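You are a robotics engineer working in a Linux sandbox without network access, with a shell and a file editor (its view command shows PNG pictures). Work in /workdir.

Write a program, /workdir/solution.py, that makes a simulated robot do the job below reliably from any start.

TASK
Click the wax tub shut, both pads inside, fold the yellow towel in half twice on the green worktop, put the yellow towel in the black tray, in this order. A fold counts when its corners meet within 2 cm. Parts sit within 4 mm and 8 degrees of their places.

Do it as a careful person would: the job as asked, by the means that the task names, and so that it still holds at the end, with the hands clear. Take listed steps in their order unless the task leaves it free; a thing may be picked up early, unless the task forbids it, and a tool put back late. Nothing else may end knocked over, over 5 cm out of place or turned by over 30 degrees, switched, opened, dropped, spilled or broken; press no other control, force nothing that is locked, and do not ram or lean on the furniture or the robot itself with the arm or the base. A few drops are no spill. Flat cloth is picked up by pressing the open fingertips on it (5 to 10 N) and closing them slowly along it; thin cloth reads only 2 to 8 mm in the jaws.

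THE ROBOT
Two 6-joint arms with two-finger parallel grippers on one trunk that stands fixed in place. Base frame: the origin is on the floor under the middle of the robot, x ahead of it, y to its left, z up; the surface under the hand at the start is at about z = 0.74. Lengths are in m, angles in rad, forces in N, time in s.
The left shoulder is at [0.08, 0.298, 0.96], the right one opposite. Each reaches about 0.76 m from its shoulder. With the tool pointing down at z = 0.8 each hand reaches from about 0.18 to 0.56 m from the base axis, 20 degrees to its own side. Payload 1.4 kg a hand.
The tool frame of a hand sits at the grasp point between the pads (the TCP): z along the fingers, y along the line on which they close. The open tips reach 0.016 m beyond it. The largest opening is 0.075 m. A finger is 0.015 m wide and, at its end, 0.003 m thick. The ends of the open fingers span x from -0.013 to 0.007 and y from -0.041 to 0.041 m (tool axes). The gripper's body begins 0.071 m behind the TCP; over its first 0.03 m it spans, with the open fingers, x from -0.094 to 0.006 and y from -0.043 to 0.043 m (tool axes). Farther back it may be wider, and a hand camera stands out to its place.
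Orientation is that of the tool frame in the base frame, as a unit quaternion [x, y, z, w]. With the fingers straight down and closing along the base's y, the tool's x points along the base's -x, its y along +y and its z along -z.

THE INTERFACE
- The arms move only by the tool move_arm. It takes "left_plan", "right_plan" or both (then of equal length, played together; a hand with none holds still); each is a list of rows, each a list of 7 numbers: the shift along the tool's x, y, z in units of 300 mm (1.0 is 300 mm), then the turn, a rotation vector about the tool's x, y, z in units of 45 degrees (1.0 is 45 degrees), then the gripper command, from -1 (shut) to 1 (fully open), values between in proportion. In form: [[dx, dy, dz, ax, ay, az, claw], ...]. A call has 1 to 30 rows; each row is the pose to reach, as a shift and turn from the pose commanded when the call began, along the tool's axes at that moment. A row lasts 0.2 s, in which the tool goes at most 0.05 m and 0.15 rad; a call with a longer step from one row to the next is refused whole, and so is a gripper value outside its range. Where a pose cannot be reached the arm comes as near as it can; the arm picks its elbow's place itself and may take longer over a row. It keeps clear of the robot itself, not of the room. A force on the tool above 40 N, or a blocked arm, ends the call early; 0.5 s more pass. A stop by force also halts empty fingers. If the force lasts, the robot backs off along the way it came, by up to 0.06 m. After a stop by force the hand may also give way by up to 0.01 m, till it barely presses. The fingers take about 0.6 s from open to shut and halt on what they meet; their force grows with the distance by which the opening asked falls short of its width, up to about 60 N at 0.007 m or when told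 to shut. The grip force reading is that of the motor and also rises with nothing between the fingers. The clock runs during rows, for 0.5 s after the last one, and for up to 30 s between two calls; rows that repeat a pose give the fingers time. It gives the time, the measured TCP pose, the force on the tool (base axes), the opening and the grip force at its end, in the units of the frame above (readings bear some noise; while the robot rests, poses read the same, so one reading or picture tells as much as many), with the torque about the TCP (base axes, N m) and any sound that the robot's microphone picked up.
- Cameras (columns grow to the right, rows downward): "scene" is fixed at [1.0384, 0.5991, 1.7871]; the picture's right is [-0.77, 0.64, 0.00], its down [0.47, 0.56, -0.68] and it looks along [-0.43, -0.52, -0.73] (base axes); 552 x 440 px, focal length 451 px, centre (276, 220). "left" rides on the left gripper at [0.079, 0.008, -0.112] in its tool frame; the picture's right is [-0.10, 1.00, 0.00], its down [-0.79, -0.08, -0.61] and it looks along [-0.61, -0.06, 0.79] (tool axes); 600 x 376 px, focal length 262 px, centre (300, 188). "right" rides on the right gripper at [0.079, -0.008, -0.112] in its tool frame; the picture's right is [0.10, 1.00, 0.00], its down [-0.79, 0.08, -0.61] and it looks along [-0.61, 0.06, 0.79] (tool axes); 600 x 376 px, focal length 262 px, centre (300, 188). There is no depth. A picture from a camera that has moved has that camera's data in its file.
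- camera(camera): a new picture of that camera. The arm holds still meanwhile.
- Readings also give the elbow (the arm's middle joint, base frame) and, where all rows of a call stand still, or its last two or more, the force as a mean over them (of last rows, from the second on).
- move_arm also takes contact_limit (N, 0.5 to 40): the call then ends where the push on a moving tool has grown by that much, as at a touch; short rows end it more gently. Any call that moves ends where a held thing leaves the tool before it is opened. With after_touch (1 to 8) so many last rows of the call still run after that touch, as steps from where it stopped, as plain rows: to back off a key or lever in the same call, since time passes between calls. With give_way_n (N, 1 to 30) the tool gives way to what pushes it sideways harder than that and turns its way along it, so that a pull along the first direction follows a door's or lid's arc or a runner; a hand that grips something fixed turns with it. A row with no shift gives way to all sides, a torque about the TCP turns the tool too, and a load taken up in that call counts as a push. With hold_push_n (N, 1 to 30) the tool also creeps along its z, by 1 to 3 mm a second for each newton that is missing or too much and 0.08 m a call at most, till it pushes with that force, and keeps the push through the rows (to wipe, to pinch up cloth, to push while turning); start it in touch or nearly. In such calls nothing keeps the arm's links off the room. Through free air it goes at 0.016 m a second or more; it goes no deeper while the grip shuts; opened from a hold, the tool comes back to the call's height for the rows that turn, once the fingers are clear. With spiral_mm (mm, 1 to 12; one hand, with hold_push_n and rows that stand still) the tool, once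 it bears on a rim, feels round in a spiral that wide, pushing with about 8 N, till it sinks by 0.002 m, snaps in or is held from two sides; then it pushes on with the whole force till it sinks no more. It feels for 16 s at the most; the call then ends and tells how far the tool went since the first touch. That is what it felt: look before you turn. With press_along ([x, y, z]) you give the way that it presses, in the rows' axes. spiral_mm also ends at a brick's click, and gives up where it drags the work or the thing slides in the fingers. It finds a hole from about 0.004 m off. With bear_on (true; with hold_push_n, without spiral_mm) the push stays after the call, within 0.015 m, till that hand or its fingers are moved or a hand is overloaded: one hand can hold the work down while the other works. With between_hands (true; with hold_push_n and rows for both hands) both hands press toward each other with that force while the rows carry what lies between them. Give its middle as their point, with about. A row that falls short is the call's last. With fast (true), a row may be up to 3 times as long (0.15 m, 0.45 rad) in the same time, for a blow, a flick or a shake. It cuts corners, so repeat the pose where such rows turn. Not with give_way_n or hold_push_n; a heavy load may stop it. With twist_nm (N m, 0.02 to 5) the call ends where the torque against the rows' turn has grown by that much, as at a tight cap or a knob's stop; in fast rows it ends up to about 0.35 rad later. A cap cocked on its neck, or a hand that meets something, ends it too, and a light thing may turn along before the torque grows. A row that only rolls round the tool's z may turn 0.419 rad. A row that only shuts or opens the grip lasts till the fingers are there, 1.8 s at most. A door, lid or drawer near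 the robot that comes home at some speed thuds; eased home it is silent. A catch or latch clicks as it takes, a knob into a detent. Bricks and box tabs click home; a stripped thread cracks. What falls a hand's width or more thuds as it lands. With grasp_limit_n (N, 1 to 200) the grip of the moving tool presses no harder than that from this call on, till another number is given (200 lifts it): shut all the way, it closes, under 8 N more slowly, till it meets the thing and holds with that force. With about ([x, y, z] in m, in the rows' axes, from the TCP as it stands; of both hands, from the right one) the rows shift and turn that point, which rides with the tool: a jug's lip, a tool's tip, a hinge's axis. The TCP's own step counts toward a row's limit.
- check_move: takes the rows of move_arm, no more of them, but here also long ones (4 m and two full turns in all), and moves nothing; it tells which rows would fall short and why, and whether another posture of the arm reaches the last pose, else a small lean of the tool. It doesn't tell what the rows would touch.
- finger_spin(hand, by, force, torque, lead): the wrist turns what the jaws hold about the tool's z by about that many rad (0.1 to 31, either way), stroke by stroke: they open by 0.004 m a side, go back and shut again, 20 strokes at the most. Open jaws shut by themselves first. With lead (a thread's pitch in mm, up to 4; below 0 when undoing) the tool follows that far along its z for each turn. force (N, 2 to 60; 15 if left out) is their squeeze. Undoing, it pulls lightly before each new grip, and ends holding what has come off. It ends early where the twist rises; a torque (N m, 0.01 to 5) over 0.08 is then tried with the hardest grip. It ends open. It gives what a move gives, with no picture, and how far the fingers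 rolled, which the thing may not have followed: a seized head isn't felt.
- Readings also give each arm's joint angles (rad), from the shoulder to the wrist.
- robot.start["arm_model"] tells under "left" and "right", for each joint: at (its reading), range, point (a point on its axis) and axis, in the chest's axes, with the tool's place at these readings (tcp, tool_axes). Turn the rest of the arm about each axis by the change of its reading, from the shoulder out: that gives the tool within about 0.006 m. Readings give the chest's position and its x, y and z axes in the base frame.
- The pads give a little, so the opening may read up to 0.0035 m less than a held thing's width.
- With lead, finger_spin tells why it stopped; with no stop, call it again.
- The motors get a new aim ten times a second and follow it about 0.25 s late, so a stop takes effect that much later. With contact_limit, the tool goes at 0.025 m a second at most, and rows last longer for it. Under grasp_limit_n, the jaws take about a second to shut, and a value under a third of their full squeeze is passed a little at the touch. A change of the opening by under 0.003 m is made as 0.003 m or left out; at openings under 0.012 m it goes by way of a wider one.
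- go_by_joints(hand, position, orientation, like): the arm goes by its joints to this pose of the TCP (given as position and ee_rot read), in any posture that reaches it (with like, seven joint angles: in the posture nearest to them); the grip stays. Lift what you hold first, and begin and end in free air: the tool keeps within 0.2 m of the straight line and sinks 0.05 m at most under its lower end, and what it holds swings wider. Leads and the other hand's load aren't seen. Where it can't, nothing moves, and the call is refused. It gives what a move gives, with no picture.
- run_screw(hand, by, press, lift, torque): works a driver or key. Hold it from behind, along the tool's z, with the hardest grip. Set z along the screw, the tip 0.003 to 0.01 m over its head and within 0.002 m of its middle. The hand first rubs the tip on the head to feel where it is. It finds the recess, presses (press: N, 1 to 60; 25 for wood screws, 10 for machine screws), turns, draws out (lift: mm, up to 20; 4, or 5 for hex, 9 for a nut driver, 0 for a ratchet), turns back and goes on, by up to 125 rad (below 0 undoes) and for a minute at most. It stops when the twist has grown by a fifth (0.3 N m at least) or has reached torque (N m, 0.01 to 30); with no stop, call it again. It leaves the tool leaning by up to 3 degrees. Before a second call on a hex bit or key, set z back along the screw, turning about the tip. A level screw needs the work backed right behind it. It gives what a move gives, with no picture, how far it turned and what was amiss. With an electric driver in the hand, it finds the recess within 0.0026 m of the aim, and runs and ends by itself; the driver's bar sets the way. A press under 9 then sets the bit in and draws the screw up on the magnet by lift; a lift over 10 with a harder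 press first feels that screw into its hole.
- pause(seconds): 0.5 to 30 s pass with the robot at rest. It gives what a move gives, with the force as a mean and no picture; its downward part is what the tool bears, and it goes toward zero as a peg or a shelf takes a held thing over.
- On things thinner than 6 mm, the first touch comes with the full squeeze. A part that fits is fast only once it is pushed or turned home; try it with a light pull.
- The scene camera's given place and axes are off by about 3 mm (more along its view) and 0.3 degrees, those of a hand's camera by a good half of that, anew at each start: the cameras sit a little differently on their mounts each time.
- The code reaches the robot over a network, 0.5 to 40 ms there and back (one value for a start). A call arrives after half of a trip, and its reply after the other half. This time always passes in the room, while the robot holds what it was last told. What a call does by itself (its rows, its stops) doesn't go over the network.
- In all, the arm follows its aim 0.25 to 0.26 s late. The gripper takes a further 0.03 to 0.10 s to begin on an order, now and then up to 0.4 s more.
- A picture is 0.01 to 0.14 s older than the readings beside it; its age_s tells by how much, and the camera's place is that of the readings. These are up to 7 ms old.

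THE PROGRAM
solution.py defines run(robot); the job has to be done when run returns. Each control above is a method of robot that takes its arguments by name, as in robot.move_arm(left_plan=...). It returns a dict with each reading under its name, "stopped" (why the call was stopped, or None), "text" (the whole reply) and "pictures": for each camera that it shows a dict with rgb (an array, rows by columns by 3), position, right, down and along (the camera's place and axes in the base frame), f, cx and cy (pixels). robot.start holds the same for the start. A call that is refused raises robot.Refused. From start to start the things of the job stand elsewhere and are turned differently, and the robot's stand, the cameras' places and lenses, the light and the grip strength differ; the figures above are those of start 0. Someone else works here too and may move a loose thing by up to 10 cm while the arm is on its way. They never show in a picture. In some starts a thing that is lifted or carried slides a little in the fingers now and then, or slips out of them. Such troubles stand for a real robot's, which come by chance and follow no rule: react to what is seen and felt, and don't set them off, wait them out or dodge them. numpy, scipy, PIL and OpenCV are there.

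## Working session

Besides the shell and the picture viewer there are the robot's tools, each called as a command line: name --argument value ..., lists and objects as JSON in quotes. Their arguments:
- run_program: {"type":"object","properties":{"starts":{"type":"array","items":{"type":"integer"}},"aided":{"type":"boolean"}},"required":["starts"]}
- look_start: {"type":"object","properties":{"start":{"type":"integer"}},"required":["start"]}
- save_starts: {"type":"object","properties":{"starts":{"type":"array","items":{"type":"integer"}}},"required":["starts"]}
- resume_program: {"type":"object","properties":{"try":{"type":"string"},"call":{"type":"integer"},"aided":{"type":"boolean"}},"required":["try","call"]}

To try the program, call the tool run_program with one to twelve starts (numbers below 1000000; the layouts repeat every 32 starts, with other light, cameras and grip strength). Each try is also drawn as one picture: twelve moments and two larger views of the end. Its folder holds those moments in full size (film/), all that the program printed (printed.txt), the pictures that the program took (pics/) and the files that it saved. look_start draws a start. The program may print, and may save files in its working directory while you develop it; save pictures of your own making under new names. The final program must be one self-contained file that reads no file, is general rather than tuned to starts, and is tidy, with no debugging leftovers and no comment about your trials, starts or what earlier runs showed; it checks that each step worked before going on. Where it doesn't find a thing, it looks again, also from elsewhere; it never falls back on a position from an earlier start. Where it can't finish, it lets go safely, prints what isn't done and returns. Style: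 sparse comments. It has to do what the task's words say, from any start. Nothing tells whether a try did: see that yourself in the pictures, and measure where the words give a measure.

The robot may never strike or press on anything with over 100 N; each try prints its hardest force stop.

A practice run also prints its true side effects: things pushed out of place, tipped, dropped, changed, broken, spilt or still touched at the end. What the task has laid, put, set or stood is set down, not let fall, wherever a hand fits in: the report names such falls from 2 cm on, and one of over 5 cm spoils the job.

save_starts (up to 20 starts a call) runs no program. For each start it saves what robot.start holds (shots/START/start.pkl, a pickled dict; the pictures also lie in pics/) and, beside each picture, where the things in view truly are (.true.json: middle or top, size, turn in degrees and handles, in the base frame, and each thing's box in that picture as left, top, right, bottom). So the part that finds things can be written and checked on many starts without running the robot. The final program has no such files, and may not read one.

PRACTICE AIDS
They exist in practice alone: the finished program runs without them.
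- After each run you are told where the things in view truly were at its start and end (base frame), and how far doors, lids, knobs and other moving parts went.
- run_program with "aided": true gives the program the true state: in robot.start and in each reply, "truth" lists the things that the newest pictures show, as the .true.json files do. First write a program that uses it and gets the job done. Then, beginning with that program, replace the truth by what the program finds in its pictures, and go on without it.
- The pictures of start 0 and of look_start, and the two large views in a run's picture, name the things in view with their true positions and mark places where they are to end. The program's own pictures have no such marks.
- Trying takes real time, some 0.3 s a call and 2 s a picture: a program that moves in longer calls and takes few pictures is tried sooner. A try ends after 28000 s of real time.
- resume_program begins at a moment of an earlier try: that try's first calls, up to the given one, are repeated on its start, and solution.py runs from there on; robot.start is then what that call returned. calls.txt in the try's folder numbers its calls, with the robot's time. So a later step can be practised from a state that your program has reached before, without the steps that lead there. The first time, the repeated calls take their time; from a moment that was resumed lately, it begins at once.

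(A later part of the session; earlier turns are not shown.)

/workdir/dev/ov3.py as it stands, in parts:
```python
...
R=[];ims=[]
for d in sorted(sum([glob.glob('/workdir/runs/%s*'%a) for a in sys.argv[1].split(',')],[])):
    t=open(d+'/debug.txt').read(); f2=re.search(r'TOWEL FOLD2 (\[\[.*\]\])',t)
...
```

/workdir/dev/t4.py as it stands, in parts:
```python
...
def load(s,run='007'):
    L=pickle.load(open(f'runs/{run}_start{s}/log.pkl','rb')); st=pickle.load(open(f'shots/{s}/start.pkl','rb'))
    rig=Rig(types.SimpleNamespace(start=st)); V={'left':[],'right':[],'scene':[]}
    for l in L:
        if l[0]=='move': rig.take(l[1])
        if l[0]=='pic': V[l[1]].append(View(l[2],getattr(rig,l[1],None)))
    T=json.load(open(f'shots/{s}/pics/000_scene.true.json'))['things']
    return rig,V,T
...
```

run_program --starts '[128,129,130,131,132,133,134,135,136,137,138,139]' --aided true

```text
start 128: the program ran to its end; ended at 53 s after 48 calls; force stops 0; side effects: none; picture: runs/036_start128/film.png
truly, at the start (base frame, m): wax tub middle [0.521, 0.421, 0.772], turned -122.0 degrees; wax pad middle [0.546, 0.19, 0.748], turned -23.0 degrees; wax pad middle [0.328, 0.356, 0.748], turned 1.0 degrees; tub lid middle [0.442, 0.222, 0.747], turned 128.0 degrees; yellow towel middle [0.498, -0.047, 0.744], its own corners [[0.304, 0.104, 0.744], [0.338, -0.238, 0.743], [0.693, -0.206, 0.745], [0.656, 0.147, 0.744]], 97% lying open; green worktop top [0.602, -0.05, 0.74], turned -90.0 degrees; black tray top [0.46, -0.4, 0.744], turned -90.0 degrees
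truly, at the end (base frame, m): wax tub middle [0.521, 0.421, 0.772], turned -122.0 degrees; wax pad middle [0.546, 0.19, 0.748], turned -23.0 degrees; wax pad middle [0.521, 0.42, 0.777], turned -76.0 degrees; tub lid middle [0.442, 0.222, 0.747], turned 128.0 degrees; yellow towel middle [0.498, -0.047, 0.744], its own corners [[0.304, 0.104, 0.744], [0.338, -0.238, 0.743], [0.693, -0.206, 0.745], [0.656, 0.147, 0.744]], 97% lying open; green worktop top [0.602, -0.05, 0.74], turned -90.0 degrees; black tray top [0.46, -0.4, 0.744], turned -90.0 degrees; black tray middle [0.46, -0.4, 0.76], turned -90.0 degrees
Not done: shutting the tub on both pads, the first fold, the second fold, laying the towel in the tray (a place is out of reach).

start 129: the program ran to its end; ended at 237 s after 223 calls; force stops 0; side effects: none; picture: runs/036_start129/film.png
truly, at the start (base frame, m): wax tub middle [0.474, 0.49, 0.772], turned -164.0 degrees; wax pad middle [0.36, 0.364, 0.748], turned -97.0 degrees; wax pad middle [0.516, 0.244, 0.748], turned 112.0 degrees; tub lid middle [0.497, 0.383, 0.747], turned -170.0 degrees; yellow towel middle [0.548, 0.026, 0.744], its own corners [[0.344, 0.162, 0.744], [0.402, -0.176, 0.743], [0.754, -0.119, 0.745], [0.692, 0.231, 0.744]], 98% lying open; green worktop top [0.652, 0.0, 0.74], turned -90.0 degrees; black tray top [0.51, -0.35, 0.744], turned -90.0 degrees
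truly, at the end (base frame, m): wax tub middle [0.474, 0.489, 0.772], turned -164.0 degrees; tub lid middle [0.474, 0.489, 0.799], turned -157.0 degrees; yellow towel middle [0.513, -0.357, 0.756], its own corners [[0.591, -0.267, 0.752], [0.594, -0.265, 0.757], [0.599, -0.28, 0.766], [0.597, -0.268, 0.747]], 26% lying open; green worktop top [0.652, 0.0, 0.74], turned -90.0 degrees; black tray top [0.51, -0.35, 0.744], turned -90.0 degrees; black tray middle [0.51, -0.35, 0.76], turned -90.0 degrees

start 130: the program ran to its end; ended at 304 s after 267 calls; force stops 1, the hardest at 43 N; side effects: none; picture: runs/036_start130/film.png
truly, at the start (base frame, m): wax tub middle [0.426, 0.425, 0.772], turned 135.0 degrees; wax pad middle [0.539, 0.415, 0.748], turned 43.0 degrees; wax pad middle [0.638, 0.208, 0.748], turned -52.0 degrees; tub lid middle [0.418, 0.276, 0.747], turned 55.0 degrees; yellow towel middle [0.516, -0.048, 0.744], its own corners [[0.322, 0.102, 0.744], [0.357, -0.24, 0.743], [0.712, -0.206, 0.745], [0.673, 0.147, 0.744]], 98% lying open; green worktop top [0.602, -0.05, 0.74], turned -90.0 degrees; black tray top [0.46, -0.4, 0.744], turned -90.0 degrees
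truly, at the end (base frame, m): wax tub middle [0.423, 0.425, 0.772], turned 134.0 degrees; tub lid middle [0.423, 0.425, 0.799], turned 76.0 degrees; yellow towel middle [0.459, -0.411, 0.757], its own corners [[0.547, -0.332, 0.753], [0.543, -0.321, 0.756], [0.551, -0.335, 0.763], [0.552, -0.333, 0.747]], 26% lying open; green worktop top [0.602, -0.05, 0.74], turned -90.0 degrees; black tray top [0.46, -0.4, 0.744], turned -90.0 degrees; black tray middle [0.46, -0.4, 0.76], turned -90.0 degrees

start 131: the program ran to its end; ended at 229 s after 220 calls; force stops 0; side effects: none; picture: runs/036_start131/film.png
truly, at the start (base frame, m): wax tub middle [0.405, 0.176, 0.772], turned 116.0 degrees; wax pad middle [0.29, 0.117, 0.748], turned -167.0 degrees; wax pad middle [0.628, 0.195, 0.748], turned -116.0 degrees; tub lid middle [0.517, 0.326, 0.747], turned -112.0 degrees; yellow towel middle [0.489, -0.134, 0.744], its own corners [[0.281, -0.003, 0.744], [0.348, -0.34, 0.743], [0.699, -0.273, 0.745], [0.627, 0.075, 0.744]], 98% lying open; green worktop top [0.602, -0.15, 0.74], turned -90.0 degrees; black tray top [0.46, -0.5, 0.744], turned -90.0 degrees; red tray middle [0.36, 0.76, 0.753], turned -90.0 degrees
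truly, at the end (base frame, m): wax tub middle [0.403, 0.176, 0.772], turned 116.0 degrees; tub lid middle [0.403, 0.176, 0.799], turned -136.0 degrees; yellow towel middle [0.466, -0.496, 0.756], its own corners [[0.55, -0.41, 0.752], [0.548, -0.405, 0.758], [0.553, -0.421, 0.764], [0.552, -0.411, 0.747]], 25% lying open; green worktop top [0.602, -0.15, 0.74], turned -90.0 degrees; black tray top [0.46, -0.5, 0.744], turned -90.0 degrees; black tray middle [0.46, -0.5, 0.76], turned -90.0 degrees

start 132: the program ran to its end; ended at 253 s after 233 calls; force stops 1, the hardest at 40 N; side effects: none; picture: runs/036_start132/film.png
truly, at the start (base frame, m): wax tub middle [0.419, 0.174, 0.772], turned 169.0 degrees; wax pad middle [0.602, 0.212, 0.748], turned 180.0 degrees; wax pad middle [0.515, 0.113, 0.748], turned 36.0 degrees; tub lid middle [0.298, 0.3, 0.747], turned 16.0 degrees; yellow towel middle [0.476, -0.146, 0.744], its own corners [[0.281, 0.003, 0.744], [0.318, -0.339, 0.743], [0.673, -0.303, 0.745], [0.632, 0.05, 0.744]], 98% lying open; green worktop top [0.602, -0.15, 0.74], turned -90.0 degrees; black tray top [0.46, -0.5, 0.744], turned -90.0 degrees; red tray middle [0.36, 0.76, 0.753], turned -90.0 degrees
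truly, at the end (base frame, m): wax tub middle [0.418, 0.174, 0.772], turned 170.0 degrees; tub lid middle [0.418, 0.174, 0.799], turned -4.0 degrees; yellow towel middle [0.453, -0.496, 0.757], its own corners [[0.538, -0.417, 0.752], [0.531, -0.398, 0.752], [0.541, -0.418, 0.763], [0.527, -0.403, 0.748]], 26% lying open; green worktop top [0.602, -0.15, 0.74], turned -90.0 degrees; black tray top [0.46, -0.5, 0.744], turned -90.0 degrees; black tray middle [0.46, -0.5, 0.76], turned -90.0 degrees; red tray middle [0.36, 0.76, 0.753], turned -90.0 degrees

start 133: the program ran to its end; ended at 251 s after 231 calls; force stops 0; side effects: none; picture: runs/036_start133/film.png
truly, at the start (base frame, m): wax tub middle [0.343, 0.304, 0.772], turned -173.0 degrees; wax pad middle [0.528, 0.32, 0.748], turned 60.0 degrees; wax pad middle [0.434, 0.446, 0.748], turned -103.0 degrees; tub lid middle [0.209, 0.316, 0.747], turned -86.0 degrees; yellow towel middle [0.45, 0.013, 0.744], its own corners [[0.25, 0.155, 0.744], [0.299, -0.185, 0.743], [0.652, -0.137, 0.745], [0.599, 0.214, 0.744]], 98% lying open; green worktop top [0.502, 0.0, 0.74], turned -90.0 degrees; black tray top [0.36, -0.35, 0.744], turned -90.0 degrees; black tray middle [0.36, -0.35, 0.76], turned -90.0 degrees
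truly, at the end (base frame, m): wax tub middle [0.343, 0.305, 0.772], turned -173.0 degrees; tub lid middle [0.343, 0.305, 0.799], turned -72.0 degrees; yellow towel middle [0.364, -0.356, 0.756], its own corners [[0.455, -0.278, 0.752], [0.463, -0.281, 0.757], [0.462, -0.296, 0.765], [0.453, -0.276, 0.747]], 26% lying open; green worktop top [0.502, 0.0, 0.74], turned -90.0 degrees; black tray top [0.36, -0.35, 0.744], turned -90.0 degrees; black tray middle [0.36, -0.35, 0.76], turned -90.0 degrees

start 134: the program ran to its end; ended at 273 s after 236 calls; force stops 0; side effects: none; picture: runs/036_start134/film.png
truly, at the start (base frame, m): wax tub middle [0.393, 0.368, 0.772], turned -162.0 degrees; wax pad middle [0.691, 0.274, 0.748], turned 167.0 degrees; wax pad middle [0.41, 0.271, 0.748], turned 81.0 degrees; tub lid middle [0.443, 0.183, 0.747], turned 58.0 degrees; yellow towel middle [0.58, -0.044, 0.744], its own corners [[0.381, 0.1, 0.744], [0.426, -0.241, 0.743], [0.781, -0.197, 0.745], [0.731, 0.156, 0.744]], 98% lying open; green worktop top [0.652, -0.05, 0.74], turned -90.0 degrees; black tray top [0.51, -0.4, 0.744], turned -90.0 degrees
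truly, at the end (base frame, m): wax tub middle [0.394, 0.366, 0.772], turned -161.0 degrees; tub lid middle [0.394, 0.366, 0.799], turned 87.0 degrees; yellow towel middle [0.517, -0.405, 0.756], its own corners [[0.6, -0.315, 0.752], [0.6, -0.313, 0.758], [0.599, -0.329, 0.766], [0.603, -0.32, 0.748]], 26% lying open; green worktop top [0.652, -0.05, 0.74], turned -90.0 degrees; black tray top [0.51, -0.4, 0.744], turned -90.0 degrees; black tray middle [0.51, -0.4, 0.76], turned -90.0 degrees

start 135: the program ran to its end; ended at 248 s after 226 calls; force stops 0; side effects: none; picture: runs/036_start135/film.png
truly, at the start (base frame, m): wax tub middle [0.348, 0.074, 0.772], turned -9.0 degrees; wax pad middle [0.602, 0.16, 0.748], turned -11.0 degrees; wax pad middle [0.492, 0.323, 0.748], turned -154.0 degrees; tub lid middle [0.326, 0.177, 0.747], turned -41.0 degrees; yellow towel middle [0.472, -0.128, 0.744], its own corners [[0.272, 0.014, 0.744], [0.32, -0.326, 0.743], [0.674, -0.278, 0.745], [0.621, 0.073, 0.744]], 98% lying open; green worktop top [0.602, -0.15, 0.74], turned -90.0 degrees; black tray top [0.46, -0.5, 0.744], turned -90.0 degrees; red tray middle [0.36, 0.76, 0.753], turned -90.0 degrees
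truly, at the end (base frame, m): wax tub middle [0.348, 0.074, 0.772], turned -9.0 degrees; tub lid middle [0.348, 0.074, 0.799], turned -94.0 degrees; yellow towel middle [0.466, -0.501, 0.756], its own corners [[0.55, -0.414, 0.752], [0.547, -0.408, 0.757], [0.549, -0.421, 0.764], [0.557, -0.419, 0.748]], 26% lying open; green worktop top [0.602, -0.15, 0.74], turned -90.0 degrees; black tray top [0.46, -0.5, 0.744], turned -90.0 degrees; black tray middle [0.46, -0.5, 0.76], turned -90.0 degrees

start 136: the program ran to its end; ended at 236 s after 219 calls; force stops 0; side effects: none; picture: runs/036_start136/film.png
truly, at the start (base frame, m): wax tub middle [0.557, 0.339, 0.772], turned 72.0 degrees; wax pad middle [0.404, 0.113, 0.748], turned 67.0 degrees; wax pad middle [0.491, 0.164, 0.748], turned -9.0 degrees; tub lid middle [0.35, 0.249, 0.747], turned 66.0 degrees; yellow towel middle [0.513, -0.146, 0.744], its own corners [[0.32, 0.005, 0.744], [0.352, -0.336, 0.743], [0.708, -0.306, 0.745], [0.672, 0.048, 0.744]], 97% lying open; green worktop top [0.602, -0.15, 0.74], turned -90.0 degrees; black tray top [0.46, -0.5, 0.744], turned -90.0 degrees
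truly, at the end (base frame, m): wax tub middle [0.558, 0.34, 0.772], turned 72.0 degrees; tub lid middle [0.558, 0.34, 0.799], turned -19.0 degrees; yellow towel middle [0.467, -0.504, 0.756], its own corners [[0.55, -0.413, 0.752], [0.545, -0.408, 0.754], [0.55, -0.425, 0.765], [0.553, -0.419, 0.748]], 26% lying open; green worktop top [0.602, -0.15, 0.74], turned -90.0 degrees; black tray top [0.46, -0.5, 0.744], turned -90.0 degrees; black tray middle [0.46, -0.5, 0.76], turned -90.0 degrees

start 137: the program ran to its end; ended at 231 s after 221 calls; force stops 0; side effects: none; picture: runs/036_start137/film.png
truly, at the start (base frame, m): wax tub middle [0.337, 0.311, 0.772], turned 58.0 degrees; wax pad middle [0.194, 0.422, 0.748], turned -1.0 degrees; wax pad middle [0.479, 0.297, 0.748], turned -117.0 degrees; tub lid middle [0.306, 0.437, 0.747], turned -92.0 degrees; yellow towel middle [0.501, 0.014, 0.744], its own corners [[0.3, 0.155, 0.744], [0.351, -0.185, 0.743], [0.704, -0.135, 0.745], [0.649, 0.216, 0.744]], 97% lying open; green worktop top [0.502, 0.0, 0.74], turned -90.0 degrees; black tray top [0.36, -0.35, 0.744], turned -90.0 degrees
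truly, at the end (base frame, m): wax tub middle [0.336, 0.312, 0.772], turned 58.0 degrees; tub lid middle [0.336, 0.312, 0.799], turned -120.0 degrees; yellow towel middle [0.361, -0.355, 0.756], its own corners [[0.451, -0.275, 0.753], [0.453, -0.271, 0.758], [0.457, -0.292, 0.764], [0.455, -0.277, 0.748]], 26% lying open; green worktop top [0.502, 0.0, 0.74], turned -90.0 degrees; black tray top [0.36, -0.35, 0.744], turned -90.0 degrees; black tray middle [0.36, -0.35, 0.76], turned -90.0 degrees

start 138: the program ran to its end; ended at 298 s after 298 calls; force stops 0; side effects: none; picture: runs/036_start138/film.png
truly, at the start (base frame, m): wax tub middle [0.26, 0.135, 0.772], turned 89.0 degrees; wax pad middle [0.366, 0.168, 0.748], turned 50.0 degrees; wax pad middle [0.507, 0.201, 0.748], turned -69.0 degrees; tub lid middle [0.209, 0.361, 0.747], turned -91.0 degrees; yellow towel middle [0.499, -0.065, 0.744], its own corners [[0.315, 0.097, 0.744], [0.327, -0.246, 0.743], [0.684, -0.236, 0.745], [0.669, 0.119, 0.744]], 98% lying open; green worktop top [0.502, -0.1, 0.74], turned -90.0 degrees; black tray top [0.36, -0.45, 0.744], turned -90.0 degrees; black tray middle [0.36, -0.45, 0.76], turned -90.0 degrees
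truly, at the end (base frame, m): wax tub middle [0.259, 0.136, 0.772], turned 90.0 degrees; tub lid middle [0.259, 0.136, 0.799], turned -135.0 degrees; yellow towel middle [0.36, -0.453, 0.756], its own corners [[0.447, -0.366, 0.753], [0.438, -0.359, 0.753], [0.442, -0.374, 0.765], [0.454, -0.374, 0.748]], 27% lying open; green worktop top [0.502, -0.1, 0.74], turned -90.0 degrees; black tray top [0.36, -0.45, 0.744], turned -90.0 degrees; black tray middle [0.36, -0.45, 0.76], turned -90.0 degrees

start 139: the program ran to its end; ended at 223 s after 216 calls; force stops 0; side effects: none; picture: runs/036_start139/film.png
truly, at the start (base frame, m): wax tub middle [0.314, 0.168, 0.772], turned -32.0 degrees; wax pad middle [0.527, 0.285, 0.748], turned -125.0 degrees; wax pad middle [0.435, 0.248, 0.748], turned 85.0 degrees; tub lid middle [0.469, 0.447, 0.747], turned 31.0 degrees; yellow towel middle [0.502, -0.023, 0.744], its own corners [[0.306, 0.124, 0.744], [0.345, -0.217, 0.743], [0.7, -0.179, 0.745], [0.656, 0.174, 0.744]], 98% lying open; green worktop top [0.552, -0.05, 0.74], turned -90.0 degrees; black tray top [0.41, -0.4, 0.744], turned -90.0 degrees
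truly, at the end (base frame, m): wax tub middle [0.311, 0.165, 0.772], turned -33.0 degrees; tub lid middle [0.311, 0.165, 0.799], turned -17.0 degrees; yellow towel middle [0.419, -0.396, 0.756], its own corners [[0.506, -0.307, 0.752], [0.502, -0.303, 0.756], [0.501, -0.318, 0.764], [0.505, -0.313, 0.747]], 26% lying open; green worktop top [0.552, -0.05, 0.74], turned -90.0 degrees; black tray top [0.41, -0.4, 0.744], turned -90.0 degrees; black tray middle [0.41, -0.4, 0.76], turned -90.0 degrees
```

```bash
cd /workdir; python3 dev/cr.py 036 | grep -v VARIANT; tail -22 runs/036_start128/debug.txt | cut -c1-180
```

```text
== 036_start128
   46.5 AGAIN a place is out of reach
   48.8 AGAIN a place is out of reach
   PRINTED Not done: shutting the tub on both pads, the first fold, the second fold, laying the towel in the tray (a place is out of reach).
== 036_start129
   FOLD1 max 14 A-D [-10 -3 6] B-C [ 0 14 11] top 0.756 w3.1/2.7 lNon/-7@136 r19/4@136
   FOLD2 max 18 A[-10 -2 6] B[-17 1 10] C[-12 -13 20] D@[550 53 743] top 0.773 pitch12 w7.1 r3/18@131 lean-11
  STOWED max 16 A[-6 1 5] B[-3 3 10] C[ 2 -12 19] D@[ 597 -268 747] top 0.774 w13.1
== 036_start130
   51.1 AGAIN the pad has moved
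   66.9 AGAIN the pad has moved
   83.4 AGAIN the pad has moved
   99.5 AGAIN the pad has moved
   123.3 AGAIN the pad has slipped
   130.5 STOP stopped in row 1 (left hand): the force on the tool passed its limit at 43 N (the readin
   FOLD1 max 11 A-D [-9 -1 12] B-C [-7 8 6] top 0.758 w4.1/3.4 lNon/-7@136 r-1/-9@136
   FOLD2 max 20 A[-7 -1 6] B[-17 10 9] C[-10 0 17] D@[506 -15 743] top 0.775 pitch0 w10.5 r18/6@131 lean-11
  STOWED max 16 A[-5 1 6] B[-9 12 9] C[-1 -2 16] D@[ 552 -333 747] top 0.781 w12.9
== 036_start131
   61.8 AGAIN the pad needs another grip
   FOLD1 max 10 A-D [-4 0 6] B-C [-3 10 8] top 0.756 w4.2/3.4 l15/-2@136 r11/8@136
   FOLD2 max 13 A[-4 1 5] B[-8 1 12] C[ -5 -12 18] D@[518 -88 743] top 0.769 pitch0 w8.4 r-15/10@131 lean-11
  STOWED max 17 A[-2 1 5] B[-4 6 11] C[ 1 -10 17] D@[ 552 -411 747] top 0.782 w11.0
== 036_start132
   61.9 AGAIN the pad needs another grip
   68.5 STOP stopped in row 2 (left hand): the force on the tool passed its limit at 40 N (the readin
   FOLD1 max  6 A-D [ 1 -1 10] B-C [-5 3 16] top 0.761 w3.9/3.2 lNon/1@136 rNon/0@136
   FOLD2 max 22 A[ 0 -3 6] B[-9 10 8] C[ -1 -10 19] D@[500 -58 743] top 0.771 pitch0 w7.4 r7/6@131 lean-10
  STOWED max 22 A[ 11 -14 4] B[4 5 4] C[ 14 -15 15] D@[ 527 -403 748] top 0.777 w12.9
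== 036_start133
   93.5 AGAIN the lid needs another grip
   FOLD1 max 12 A-D [-6 4 7] B-C [ 0 12 7] top 0.756 w3.5/2.5 l10/0@136 r15/5@136
   FOLD2 max 18 A[-5 4 5] B[-1 1 10] C[ 2 -13 19] D@[515 44 744] top 0.773 pitch8 w8.2 r6/10@131 lean-11
  STOWED max 22 A[ 2 -2 5] B[10 -5 10] C[ 9 -20 18] D@[ 453 -276 747] top 0.779 w14.0
== 036_start134
   62.5 AGAIN the pad had to be drawn nearer
   87.0 AGAIN the pad needs another grip
   FOLD1 max 17 A-D [-6 5 5] B-C [ 7 16 9] top 0.757 w4.6/2.5 l3/-8@136 r2/9@136
   FOLD2 max 15 A[-4 4 4] B[-6 4 10] C[-12 -9 21] D@[547 -6 744] top 0.769 pitch4 w5.9 r-19/14@131 lean-10
  STOWED max 16 A[-3 5 4] B[-3 7 10] C[-4 -9 18] D@[ 603 -320 748] top 0.773 w12.5
== 036_start135
   31.3 AGAIN the pad needs another grip
   FOLD1 max 13 A-D [-9 3 7] B-C [ 1 13 12] top 0.759 w4.2/3.9 lNon/-8@136 r8/1@136
   FOLD2 max 16 A[-9 2 4] B[-15 4 10] C[-16 -4 17] D@[502 -52 744] top 0.771 pitch0 w6.3 r1/9@131 lean-10
  STOWED max 15 A[-7 5 4] B[-10 11 9] C[-8 -2 16] D@[ 557 -419 748] top 0.773 w11.4
== 036_start136
   FOLD1 max 12 A-D [-7 2 14] B-C [ 1 12 15] top 0.76 w4.0/3.7 l4/-3@136 r23/2@136
   FOLD2 max 12 A[-5 2 5] B[-11 4 9] C[-10 -6 19] D@[506 -79 744] top 0.769 pitch0 w7.3 r29/30@131 r3/2@115 lean-11
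  STOWED max 18 A[-3 6 4] B[-8 11 6] C[-3 -6 17] D@[ 553 -419 748] top 0.775 w12.1
== 036_start137
   55.2 AGAIN the pad needs another grip
   FOLD1 max  9 A-D [-9 1 14] B-C [-3 9 4] top 0.759 w3.8/2.6 l-3/-7@136 r-1/0@136
   FOLD2 max 19 A[-7 1 5] B[-8 3 11] C[ -1 -15 16] D@[509 45 744] top 0.772 pitch12 w7.4 r3/1@131 lean-11
  STOWED max 21 A[-4 2 5] B[-2 6 10] C[ 2 -15 16] D@[ 455 -277 748] top 0.776 w13.9
== 036_start138
   130.4 AGAIN the lid doesn't snap on
   FOLD1 max 13 A-D [-9 4 12] B-C [ 4 12 14] top 0.759 w3.8/2.7 lNon/-7@136 rNon/1@136
   FOLD2 max 21 A[-7 5 5] B[-17 8 8] C[-21 -1 18] D@[511 -82 744] top 0.77 pitch0 w7.3 r37/34@131 r11/5@115 lean-11
  STOWED max 22 A[-7 8 5] B[-16 15 5] C[-12 0 17] D@[ 454 -374 748] top 0.774 w11.9
== 036_start139
   FOLD1 max 17 A-D [-2 6 13] B-C [ 7 16 11] top 0.759 w4.3/2.9 lNon/-15@136 rNon/6@136 lNon/3@147 rNon/7@136
   FOLD2 max 19 A[0 6 5] B[-9 5 11] C[-15 -6 18] D@[512 -10 743] top 0.77 pitch0 w6.7 rNon/17@131 lean-11
  STOWED max 15 A[1 6 5] B[-3 10 9] C[-4 -5 17] D@[ 505 -313 747] top 0.771 w11.3
   0.0 VARIANT {}
   8.4 calibrated [19, 12] [array([-0.3,  0.2,  0.1, -2.1, -2.8, -2. ]), array([-0. ,  0. ,  0.4,  0.5, -1.1,  0.8])]
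  16.7 inspect [522.3 420.3 737.6] 0.88 TRUE [521. 421. 740.] tilt 0 0.0 1.0 [[0.74, 0.756, 0], [0.74, 0.756, 0]]
  21.8 pick pad [326.9 360.3 738.3] [328.3 360.7 737.8] 1.0 TRUE [328. 356. 740.] tilt 0 tilt 0.0
  23.2 pick pad [328.3 360.7 737.8] [327.9 360.8 737.6] 0.99 TRUE [328. 356. 740.] tilt 0 tilt 0.0
  24.8 floor 2.6 | l tip [321.9 359.1 740.2] F [ 0.  -1.3  8.7] w 74.7 g 0
  26.1 settled [ 0.4 -0.4 -0.4] | l tip [328.3 360.4 746.8] F [ 0.   0.2 -2.4] w 75.1 g 0
  30.3 held pad [326.7 362.3 760.2] 0.84 [ 0.7  2.2 10.2] TRUE [327. 358. 764.] tilt 0
  34.3 held pad [530.6 397.  832.3] 0.82 [ 1.4  1.  10.1] TRUE [530. 397. 835.] tilt 0
  34.3 align [521.4 421.5 739.3] [521.5 421.8 739.3] 0.78 TRUE [521. 421. 740.] tilt 0 tilt 0.0
  36.0 held pad [518.9 421.9 818.9] 0.84 [1.4 1.2 9.8] TRUE [518. 422. 822.] tilt 0
  36.0 align2 [521.7 419.6 739.3] 0.44 TRUE [521. 421. 740.] tilt 0
  42.1 held pad [523.1 420.  808.3] 0.83 [1.5 1.  9.6] TRUE [522. 420. 811.] tilt 1
  42.1 align3 [1.2 0.1 4. ] TRUE [521. 421. 740.] tilt 0
  43.3 held pad [521.4 419.8 802.9] 0.84 [ 1.6  0.9 10.3] TRUE [521. 420. 805.] tilt 1
  43.3 align4 [-0.4 -0.1 -1.4] TRUE [521. 421. 740.] tilt 0
  44.2 entered | l tip [521.5 418.1 810.5] F [-0.7  0.4  0.9] w 44.4 g 22
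  44.2 held pad [521.5 419.6 800.5] 0.85 [ 1.5  0.7 10. ] TRUE [521. 420. 802.] tilt 1
  46.5 AGAIN a place is out of reach
  48.8 AGAIN a place is out of reach
```

```bash
cd /workdir && cat dev/lib.py; cat > dev/g1.py <<'E'
import pickle,sys,numpy as np
np.set_printoptions(precision=3,suppress=True,linewidth=200)
L=pickle.load(open(sys.argv[1]+'/log.pkl','rb')); t0,t1=float(sys.argv[2]),float(sys.argv[3]); c=0
for e in L:
    if e[0]=='move': c=e[1]['clock']; last=e[1]
    if t0<=c<=t1 and e[0]=='play':
        for n,d in e[1].items(): print('%.1f'%c,n,len(d['cmd']),'cmd',d['cmd'][-1],'q',d['q'],'p',np.array(last[n+'_position']),'F',d['force'],'w %.1f'%(last[n+'_grip_width']*1000),(e[2] or '')[:60])
E
python3 dev/g1.py runs/036_start128 43 60
```

```text
import pickle,sys,json,time,types,glob
exec(open('/workdir/src/a_core.py').read()); exec(open('/workdir/src/b_vision.py').read())
np.set_printoptions(precision=1,suppress=True,linewidth=220)
KN={'wax tub':'tub','wax pad':'pad','tub lid':'lid'}
def mm(v): return np.round(np.asarray(v)*1000,1)
def views(run,name=None):
    run=sorted(glob.glob(f'/workdir/runs/{run}*'))[0]
    L=pickle.load(open(run+'/log.pkl','rb')); V=[]
    for l in L:
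        if l[0]=='pic' and name in (None,l[1]):
            v=View(l[2]); v.p,v.R,v.hand,v.truth,v.clock,v.name=l[3]['p'],l[3]['R'],l[3]['hand'],l[4],l[5],l[1]; V.append(v)
    return V
def feet(v,kind): return [np.r_[t['centre'][:2],t['foot_top_z'][0]] for t in v.truth if KN.get(t['name'])==kind]
def overlay(v,centre,half,scale,sets):
    c=np.array(centre).astype(int); im=cv2.getRectSubPix(v.rgb.astype(np.uint8),(2*half+1,2*half+1),(float(c[0]),float(c[1])))
    im=cv2.resize(im,None,fx=scale,fy=scale,interpolation=cv2.INTER_CUBIC)
    for pts,col in sets:
        for u in pts: cv2.circle(im,tuple((((u-c+half)+.5)*scale-.5).round().astype(int).tolist()),1,col,-1)
    return im
def sheet(ims,cols,name='/workdir/dev/v.png'):
    ims=ims+[ims[0]*0]*(-len(ims)%cols)
    cv2.imwrite(name,np.vstack([np.hstack(ims[i:i+cols]) for i in range(0,len(ims),cols)])[...,::-1])
def rings(v,kind,foot,frame=np.eye(3)):
    ring=np.array([way(a) for a in np.linspace(0,2*np.pi,60)])
    return v.pixel(foot+np.vstack([ring*r+UP*z for r,lo,hi in SHAPES[kind] for z in (lo,hi)])@frame.T)
43.3 left 3 cmd [-0.147  1.063  0.885  1.266  1.604 -1.246] q [-0.147  1.034  0.885  1.267  1.604 -1.246] p [0.521 0.416 0.83 ] F [-1.5  0.  -0.1] w 44.4 
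44.2 left 2 cmd [-0.147  1.066  0.885  1.248  1.604 -1.246] q [-0.146  1.039  0.886  1.261  1.604 -1.246] p [0.521 0.415 0.827] F [-0.7  0.4  0.9] w 44.4 
45.2 left 2 cmd [-0.146  1.039  0.886  1.261  1.604 -1.246] q [-0.146  1.039  0.886  1.26   1.604 -1.246] p [0.522 0.416 0.827] F [-2.  -0.9 -0.4] w 56.6 
46.5 left 4 cmd [-0.144  0.998  0.758  1.398  1.605 -1.244] q [-0.147  1.027  0.77   1.389  1.604 -1.246] p [0.521 0.416 0.862] F [ 0.   0.2 -1.7] w 56.6 
47.5 left 2 cmd [-0.147  1.027  0.77   1.389  1.604 -1.246] q [-0.147  1.028  0.77   1.391  1.604 -1.246] p [0.521 0.416 0.862] F [-1.  -0.9  0.2] w 74.4 
48.8 left 4 cmd [-0.144  1.075  0.598  1.539  1.605 -1.244] q [-0.146  1.05   0.616  1.511  1.604 -1.246] p [0.524 0.416 0.889] F [-6.7 -1.  -0.8] w 74.4 
49.9 left 2 cmd [-0.146  1.05   0.616  1.511  1.604 -1.246] q [-0.147  1.051  0.606  1.517  1.604 -1.246] p [0.525 0.416 0.892] F [-2.5 -1.2  0.4] w 74.4 
52.6 left 11 cmd [-0.259  0.077  1.887  1.221  1.612 -0.208] q [-0.251  0.091  1.876  1.21   1.62  -0.222] p [0.29  0.377 0.946] F [ 2.5 -0.4  0. ] w 74.4 
```

```bash
cd /workdir && sed -n 3,60p runs/036_start130/debug.txt | cut -c1-200 | grep -v "^ *[0-9.]* held\|align"
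```

```text
  16.3 inspect [421.9 427.7 740.3] 0.99 TRUE [426. 425. 740.] tilt 0 0.0 1.0 [[0.74, 0.756, 0], [0.74, 0.756, 0]]
  19.6 pick pad [540.3 419.6 741.4] [539.1 419.  739.3] 0.97 TRUE [539. 415. 740.] tilt 0 tilt 0.08726646259971647
  21.0 pick pad [539.1 419.  739.3] [537.8 418.9 739.3] 0.95 TRUE [539. 415. 740.] tilt 0 tilt 0.08726646259971647
  22.6 floor 2.4 | l tip [534.7 416.7 742.1] F [ 5.9 -0.9  8.5] w 74.8 g 0
  25.0 settled [-0.4 -1.4  0.6] | l tip [537.5 417.5 749.3] F [-4.6 -0.8  1.4] w 75.1 g 0
  41.5 entered | l tip [418.  425.7 814.8] F [-1.8 -0.7  1.9] w 44.5 g 24
  45.0 inspect [422.2 428.4 739.8] 0.99 TRUE [426. 425. 740.] tilt 0 47.0 0.94 [[0.769, 0.785, 0], [0.74, 0.756, 0]]
  51.1 pick pad [639.9 208.4 738.5] [639.9 208.4 738.5] 0.0 TRUE [690. 207. 740.] tilt 0 tilt 0.4363323129985824
  51.1 AGAIN the pad has moved
  57.3 inspect [422.6 429.1 740.1] 0.99 TRUE [426. 425. 740.] tilt 0 47.0 0.94 [[0.769, 0.785, 0], [0.74, 0.756, 0]]
  66.9 pick pad [691.9 206.9 737. ] [701.2 205.6 740.4] 0.91 TRUE [698. 206. 740.] tilt 0 tilt 0.6981317007977318
  66.9 AGAIN the pad has moved
  73.5 inspect [422.1 429.1 740.1] 0.95 TRUE [426. 425. 740.] tilt 0 47.0 0.94 [[0.769, 0.785, 0], [0.74, 0.756, 0]]
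  83.4 pick pad [689.1 207.  736. ] [701.7 205.6 741.1] 0.92 TRUE [698. 206. 740.] tilt 0 tilt 0.6981317007977318
  83.4 AGAIN the pad has moved
  89.9 inspect [422.3 429.4 740.3] 1.0 TRUE [426. 425. 740.] tilt 0 47.0 0.94 [[0.769, 0.785, 0], [0.74, 0.756, 0]]
  99.5 pick pad [690.  207.7 736.6] [701.3 205.8 740.9] 0.94 TRUE [698. 206. 740.] tilt 0 tilt 0.6981317007977318
  99.5 AGAIN the pad has moved
 105.9 inspect [422.3 429.1 740.4] 0.99 TRUE [426. 425. 740.] tilt 0 47.0 0.94 [[0.769, 0.785, 0], [0.74, 0.756, 0]]
 112.9 pick pad [699.9 206.6 738.7] [702.  205.9 741.7] 0.9 TRUE [698. 206. 740.] tilt 0 tilt 0.6981317007977318
 114.3 pick pad [702.  205.9 741.7] [700.5 206.  739.3] 0.89 TRUE [698. 206. 740.] tilt 0 tilt 0.6981317007977318
 116.0 floor 1.9 | l tip [697.1 208.1 744.4] F [-0.3 -0.4 10.5] w 74.8 g 0
 119.7 settled [-1.2  0.2 -1.5] | l tip [699.3 206.2 746.7] F [ 2.7 -0.4 -1.5] w 75.1 g 0
 123.3 AGAIN the pad has slipped
 130.5 STOP stopped in row 1 (left hand): the force on the tool passed its limit at 43 N (the readings are from after the stop); the commanded pose is now the measured one
 130.5 TEXT ['stops so far: 1, the hardest at 43 N']
 132.6 TEXT ['stops so far: 1, the hardest at 43 N']
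 135.1 TEXT ['stops so far: 1, the hardest at 43 N']
 135.1 inspect [421.9 428.7 739.4] 0.99 TRUE [426. 425. 740.] tilt 0 47.0 0.94 [[0.769, 0.785, 0], [0.74, 0.756, 0]]
 136.9 TEXT ['stops so far: 1, the hardest at 43 N']
 138.4 TEXT ['stops so far: 1, the hardest at 43 N']
 138.4 pick pad [345.1 346.9 739.8] [346.9 347.7 739.5] 0.98 TRUE [348. 344. 740.] tilt 0 tilt 0.08726646259971647
 139.8 TEXT ['stops so far: 1, the hardest at 43 N']
 139.8 pick pad [346.9 347.7 739.5] [345.5 347.4 739.3] 0.97 TRUE [348. 344. 740.] tilt 0 tilt 0.08726646259971647
 141.4 TEXT ['stops so far: 1, the hardest at 43 N']
 141.4 floor 2.4 | l tip [341.5 347.  742.2] F [-1.2 -1.5  9.6] w 74.8 g 0
 142.5 TEXT ['stops so far: 1, the hardest at 43 N']
 143.5 TEXT ['stops so far: 1, the hardest at 43 N']
 144.6 TEXT ['stops so far: 1, the hardest at 43 N']
 144.6 settled [-0.3  0.1 -0.6] | l tip [345.2 347.6 748.2] F [ 1.   0.7 -2.1] w 75.1 g 0
 147.1 TEXT ['stops so far: 1, the hardest at 43 N']
 148.5 TEXT ['stops so far: 1, the hardest at 43 N']
 151.1 TEXT ['stops so far: 1, the hardest at 43 N']
```

```bash
cd /workdir && grep -n "held" runs/036_start130/debug.txt | sed -n 7,12p | cut -c1-150; grep -v TEXT runs/036_start138/debug.txt | sed -n '/pick lid/,/MARK first/p' | cut -c1-150 | grep -v "align2\|align3"; cat > dev/pic.py <<'E'
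# usage: pic.py run cam t1,t2,... [cols] [scale]
import sys,pickle,glob
import numpy as np, cv2
L=pickle.load(open(glob.glob('/workdir/runs/%s*'%sys.argv[1])[0]+'/log.pkl','rb')); ims=[]
sc=float(sys.argv[5]) if len(sys.argv)>5 else 1
for t in sys.argv[3].split(','):
    e=min([e for e in L if e[0]=='pic' and e[1]==sys.argv[2]],key=lambda e:abs(e[5]-float(t)))
    im=cv2.resize(e[2]['rgb'],None,fx=sc,fy=sc,interpolation=cv2.INTER_AREA if sc<1 else cv2.INTER_CUBIC).copy(); cv2.putText(im,'%.1f'%e[5],(3,14),0,.5,(255,0,255)); ims.append(im)
n=int(sys.argv[4]) if len(sys.argv)>4 else 2
ims+=[ims[0]*0]*(-len(ims)%n)
cv2.imwrite('/workdir/dev/v.png',np.vstack([np.hstack(ims[i:i+n]) for i in range(0,len(ims),n)])[...,::-1])
E
python3 dev/pic.py 036_start130 left 114.3,123.3
```

```text
36: 123.3 held pad [707.1 206.5 771.9] 0.57 [2.1 1.3 6.4] TRUE [702. 206. 771.] tilt 2
37: 123.3 held pad [706.9 205.2 771.9] 0.56 [ 2.2 -0.   6.4] TRUE [702. 206. 771.] tilt 2
57: 148.5 held pad [345.1 348.3 762.5] 0.88 [0.1 0.8 8.8] TRUE [348. 345. 763.] tilt 1
59: 151.1 held pad [443.4 437.  833.3] 0.88 [0.2 0.9 8.8] TRUE [445. 433. 834.] tilt 1
62: 152.5 held pad [420.2 428.7 816.6] 0.85 [0.4 0.7 8.8] TRUE [423. 426. 818.] tilt 1
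70: 158.9 held pad [424.7 429.7 809.1] 0.87 [-0.1  0.9  8.7] TRUE [427. 426. 810.] tilt 1
  77.5 pick lid [207.6 364.6 737.1] [208.  364.6 739.3] 0.71 TRUE [209. 361. 740.] tilt 0 tilt -0.17453292519943295
  79.0 pick lid [208.  364.6 739.3] [207.5 364.6 739.4] 0.76 TRUE [209. 361. 740.] tilt 0 tilt -0.17453292519943295
  80.6 floor 2.1 | l tip [202.1 363.4 742.4] F [ 1.1 -1.1 11.6] w 74.2 g 0
  81.7 settled [ 1.1  0.7 -1.2] | l tip [208.7 365.3 745.7] F [ 0.3 -0.9 -1.9] w 74.5 g 0
  84.7 held lid [207.9 364.  761.8] 0.9 [ 0.3 -1.5  7. ] TRUE [209. 360. 763.] tilt 0
  88.1 held lid [285.4 113.3 838.5] 0.87 [ 0.4 -0.9  7.2] TRUE [288. 111. 838.] tilt 1
  88.1 align [257.  139.3 740.6] [257.5 138.9 740.6] 0.72 TRUE [260. 135. 740.] tilt 0 tilt -0.17453292519943295
  89.9 held lid [254.3 142.6 818.6] 0.87 [ 0.1 -0.8  7.3] TRUE [257. 140. 819.] tilt 1
  94.4 held lid [257.2 134.9 811.6] 0.88 [ 0.1 -0.7  7.1] TRUE [260. 133. 811.] tilt 0
  96.0 held lid [253.3 138.4 804.4] 0.86 [ 0.3 -0.5  7.5] TRUE [256. 136. 804.] tilt 2
  96.0 align4 [-1.6  1.9 -1.2] TRUE [260. 135. 740.] tilt 0
 100.6 entered | l tip [255.5 137.5 808.7] F [-1.2  1.4 10.7] w 58.3 g 40
 100.6 held lid [253.7 137.8 802.6] 0.85 [ 0.3 -0.8  6.3] TRUE [256. 137. 803.] tilt 1
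 102.3 held lid [286.3 115.6 838.6] 0.82 [ 0.2 -0.7  6.2] TRUE [289. 114. 836.] tilt 3
 102.3 align [256.  138.  740.6] [256.3 137.6 740.6] 0.74 TRUE [260. 135. 740.] tilt 0 tilt -0.17453292519943295
 104.2 held lid [253.4 140.8 819.1] 0.79 [-0.1 -0.7  6.5] TRUE [256. 138. 818.] tilt 3
 109.4 held lid [258.9 135.2 812.1] 0.82 [ 0.2 -0.8  6.1] TRUE [261. 133. 809.] tilt 4
 110.9 held lid [254.7 138.6 803.8] 0.8 [ 0.  -0.9  6.3] TRUE [257. 136. 802.] tilt 2
 110.9 align4 [-1.6  1.  -1.8] TRUE [260. 135. 740.] tilt 0
 115.5 entered | l tip [256.2 138.5 807.1] F [-1.2  0.5 10.4] w 58.1 g 40
 115.5 held lid [255.2 138.7 801.5] 0.81 [-0.2 -0.5  5.7] TRUE [257. 138. 799.] tilt 5
 117.3 held lid [285.3 113.1 839.4] 0.77 [-0.2 -0.7  5.8] TRUE [288. 112. 834.] tilt 7
 117.3 align [255.6 137.6 740.4] [256.2 137.3 740.4] 0.72 TRUE [260. 135. 740.] tilt 0 tilt -0.17453292519943295
 119.1 held lid [253.4 139.7 819.6] 0.79 [-0.3 -0.7  5.9] TRUE [256. 138. 815.] tilt 7
 124.3 held lid [258.8 134.1 812.6] 0.77 [-0.1 -0.7  5.5] TRUE [261. 133. 807.] tilt 8
 126.0 held lid [254.2 138.3 803.7] 0.78 [-0.2 -0.7  5.5] TRUE [257. 137. 799.] tilt 6
 126.0 align4 [-1.8  1.3 -1.7] TRUE [260. 135. 740.] tilt 0
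 130.4 entered | l tip [256.9 137.7 805.8] F [-0.9  1.9 10.2] w 58.1 g 40
 130.4 held lid [255.7 137.5 800.6] 0.76 [-0.2 -1.   5.2] TRUE [258. 137. 797.] tilt 7
 130.4 AGAIN the lid doesn't snap on
 141.4 inspect [259.1 137.9 738.9] 0.98 TRUE [260. 135. 740.] tilt 0 65.0 0.97 [[0.785, 0.801, 0]]
 145.4 pick lid [367.6 325.9 736.3] [368.7 327.2 736.7] 0.99 TRUE [367. 325. 740.] tilt 0 tilt 0.0
 146.8 pick lid [368.7 327.2 736.7] [367.9 327.1 737.1] 1.0 TRUE [367. 325. 740.] tilt 0 tilt 0.0
 148.3 floor 1.8 | l tip [364.6 327.2 738.9] F [-0.5 -0.4  7.1] w 74.8 g 0
 152.4 settled [ 0.4  0.3 -1.8] | l tip [368.4 327.4 741.6] F [ 1.3 -0.2 -2.1] w 75.1 g 0
 155.4 held lid [367.5 325.9 762.3] 0.87 [ 1.1 -1.4  4.8] TRUE [367. 325. 765.] tilt 0
 158.6 held lid [278.2 118.7 839.5] 0.86 [ 0.8 -0.7  4.6] TRUE [279. 116. 841.] tilt 1
 158.6 align [257.7 139.  738.6] [258.1 138.5 738.6] 0.73 TRUE [260. 135. 740.] tilt 0 tilt 0.0
 160.2 held lid [256.6 140.7 817.3] 0.9 [ 1.1 -0.7  4.7] TRUE [258. 139. 819.] tilt 1
 169.3 held lid [260.2 133.3 809.8] 0.88 [ 1.2 -0.9  4.6] TRUE [262. 133. 810.] tilt 0
 170.9 held lid [256.1 137.  800.7] 0.9 [ 1.4 -0.8  4.8] TRUE [259. 136. 801.] tilt 2
 170.9 align4 [-1.1  0.7 -2.9] TRUE [259. 136. 740.] tilt 0
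 172.2 entered | l tip [258.5 136.2 799.7] F [-1.1  0.   1.7] w 57.8 g 45
 172.2 held lid [256.9 136.1 795. ] 0.88 [ 1.  -0.9  4.7] TRUE [259. 136. 795.] tilt 2
 173.2 press 8 | l tip [257.7 136.8 796.1] F [0.6 0.  7.5] w 57.8 g 45
 174.1 press 14 | l tip [257.8 137.3 794.1] F [ 0.  -1.2 16.2] w 57.8 g 45
 177.4 shut [-1.9 -1.6 52. ] 0.946560282433183 TRUE [259. 136. 792.] tilt 0 TRUE [259. 136. 740.] tilt 0
 177.4 MARK first_fold 179
```

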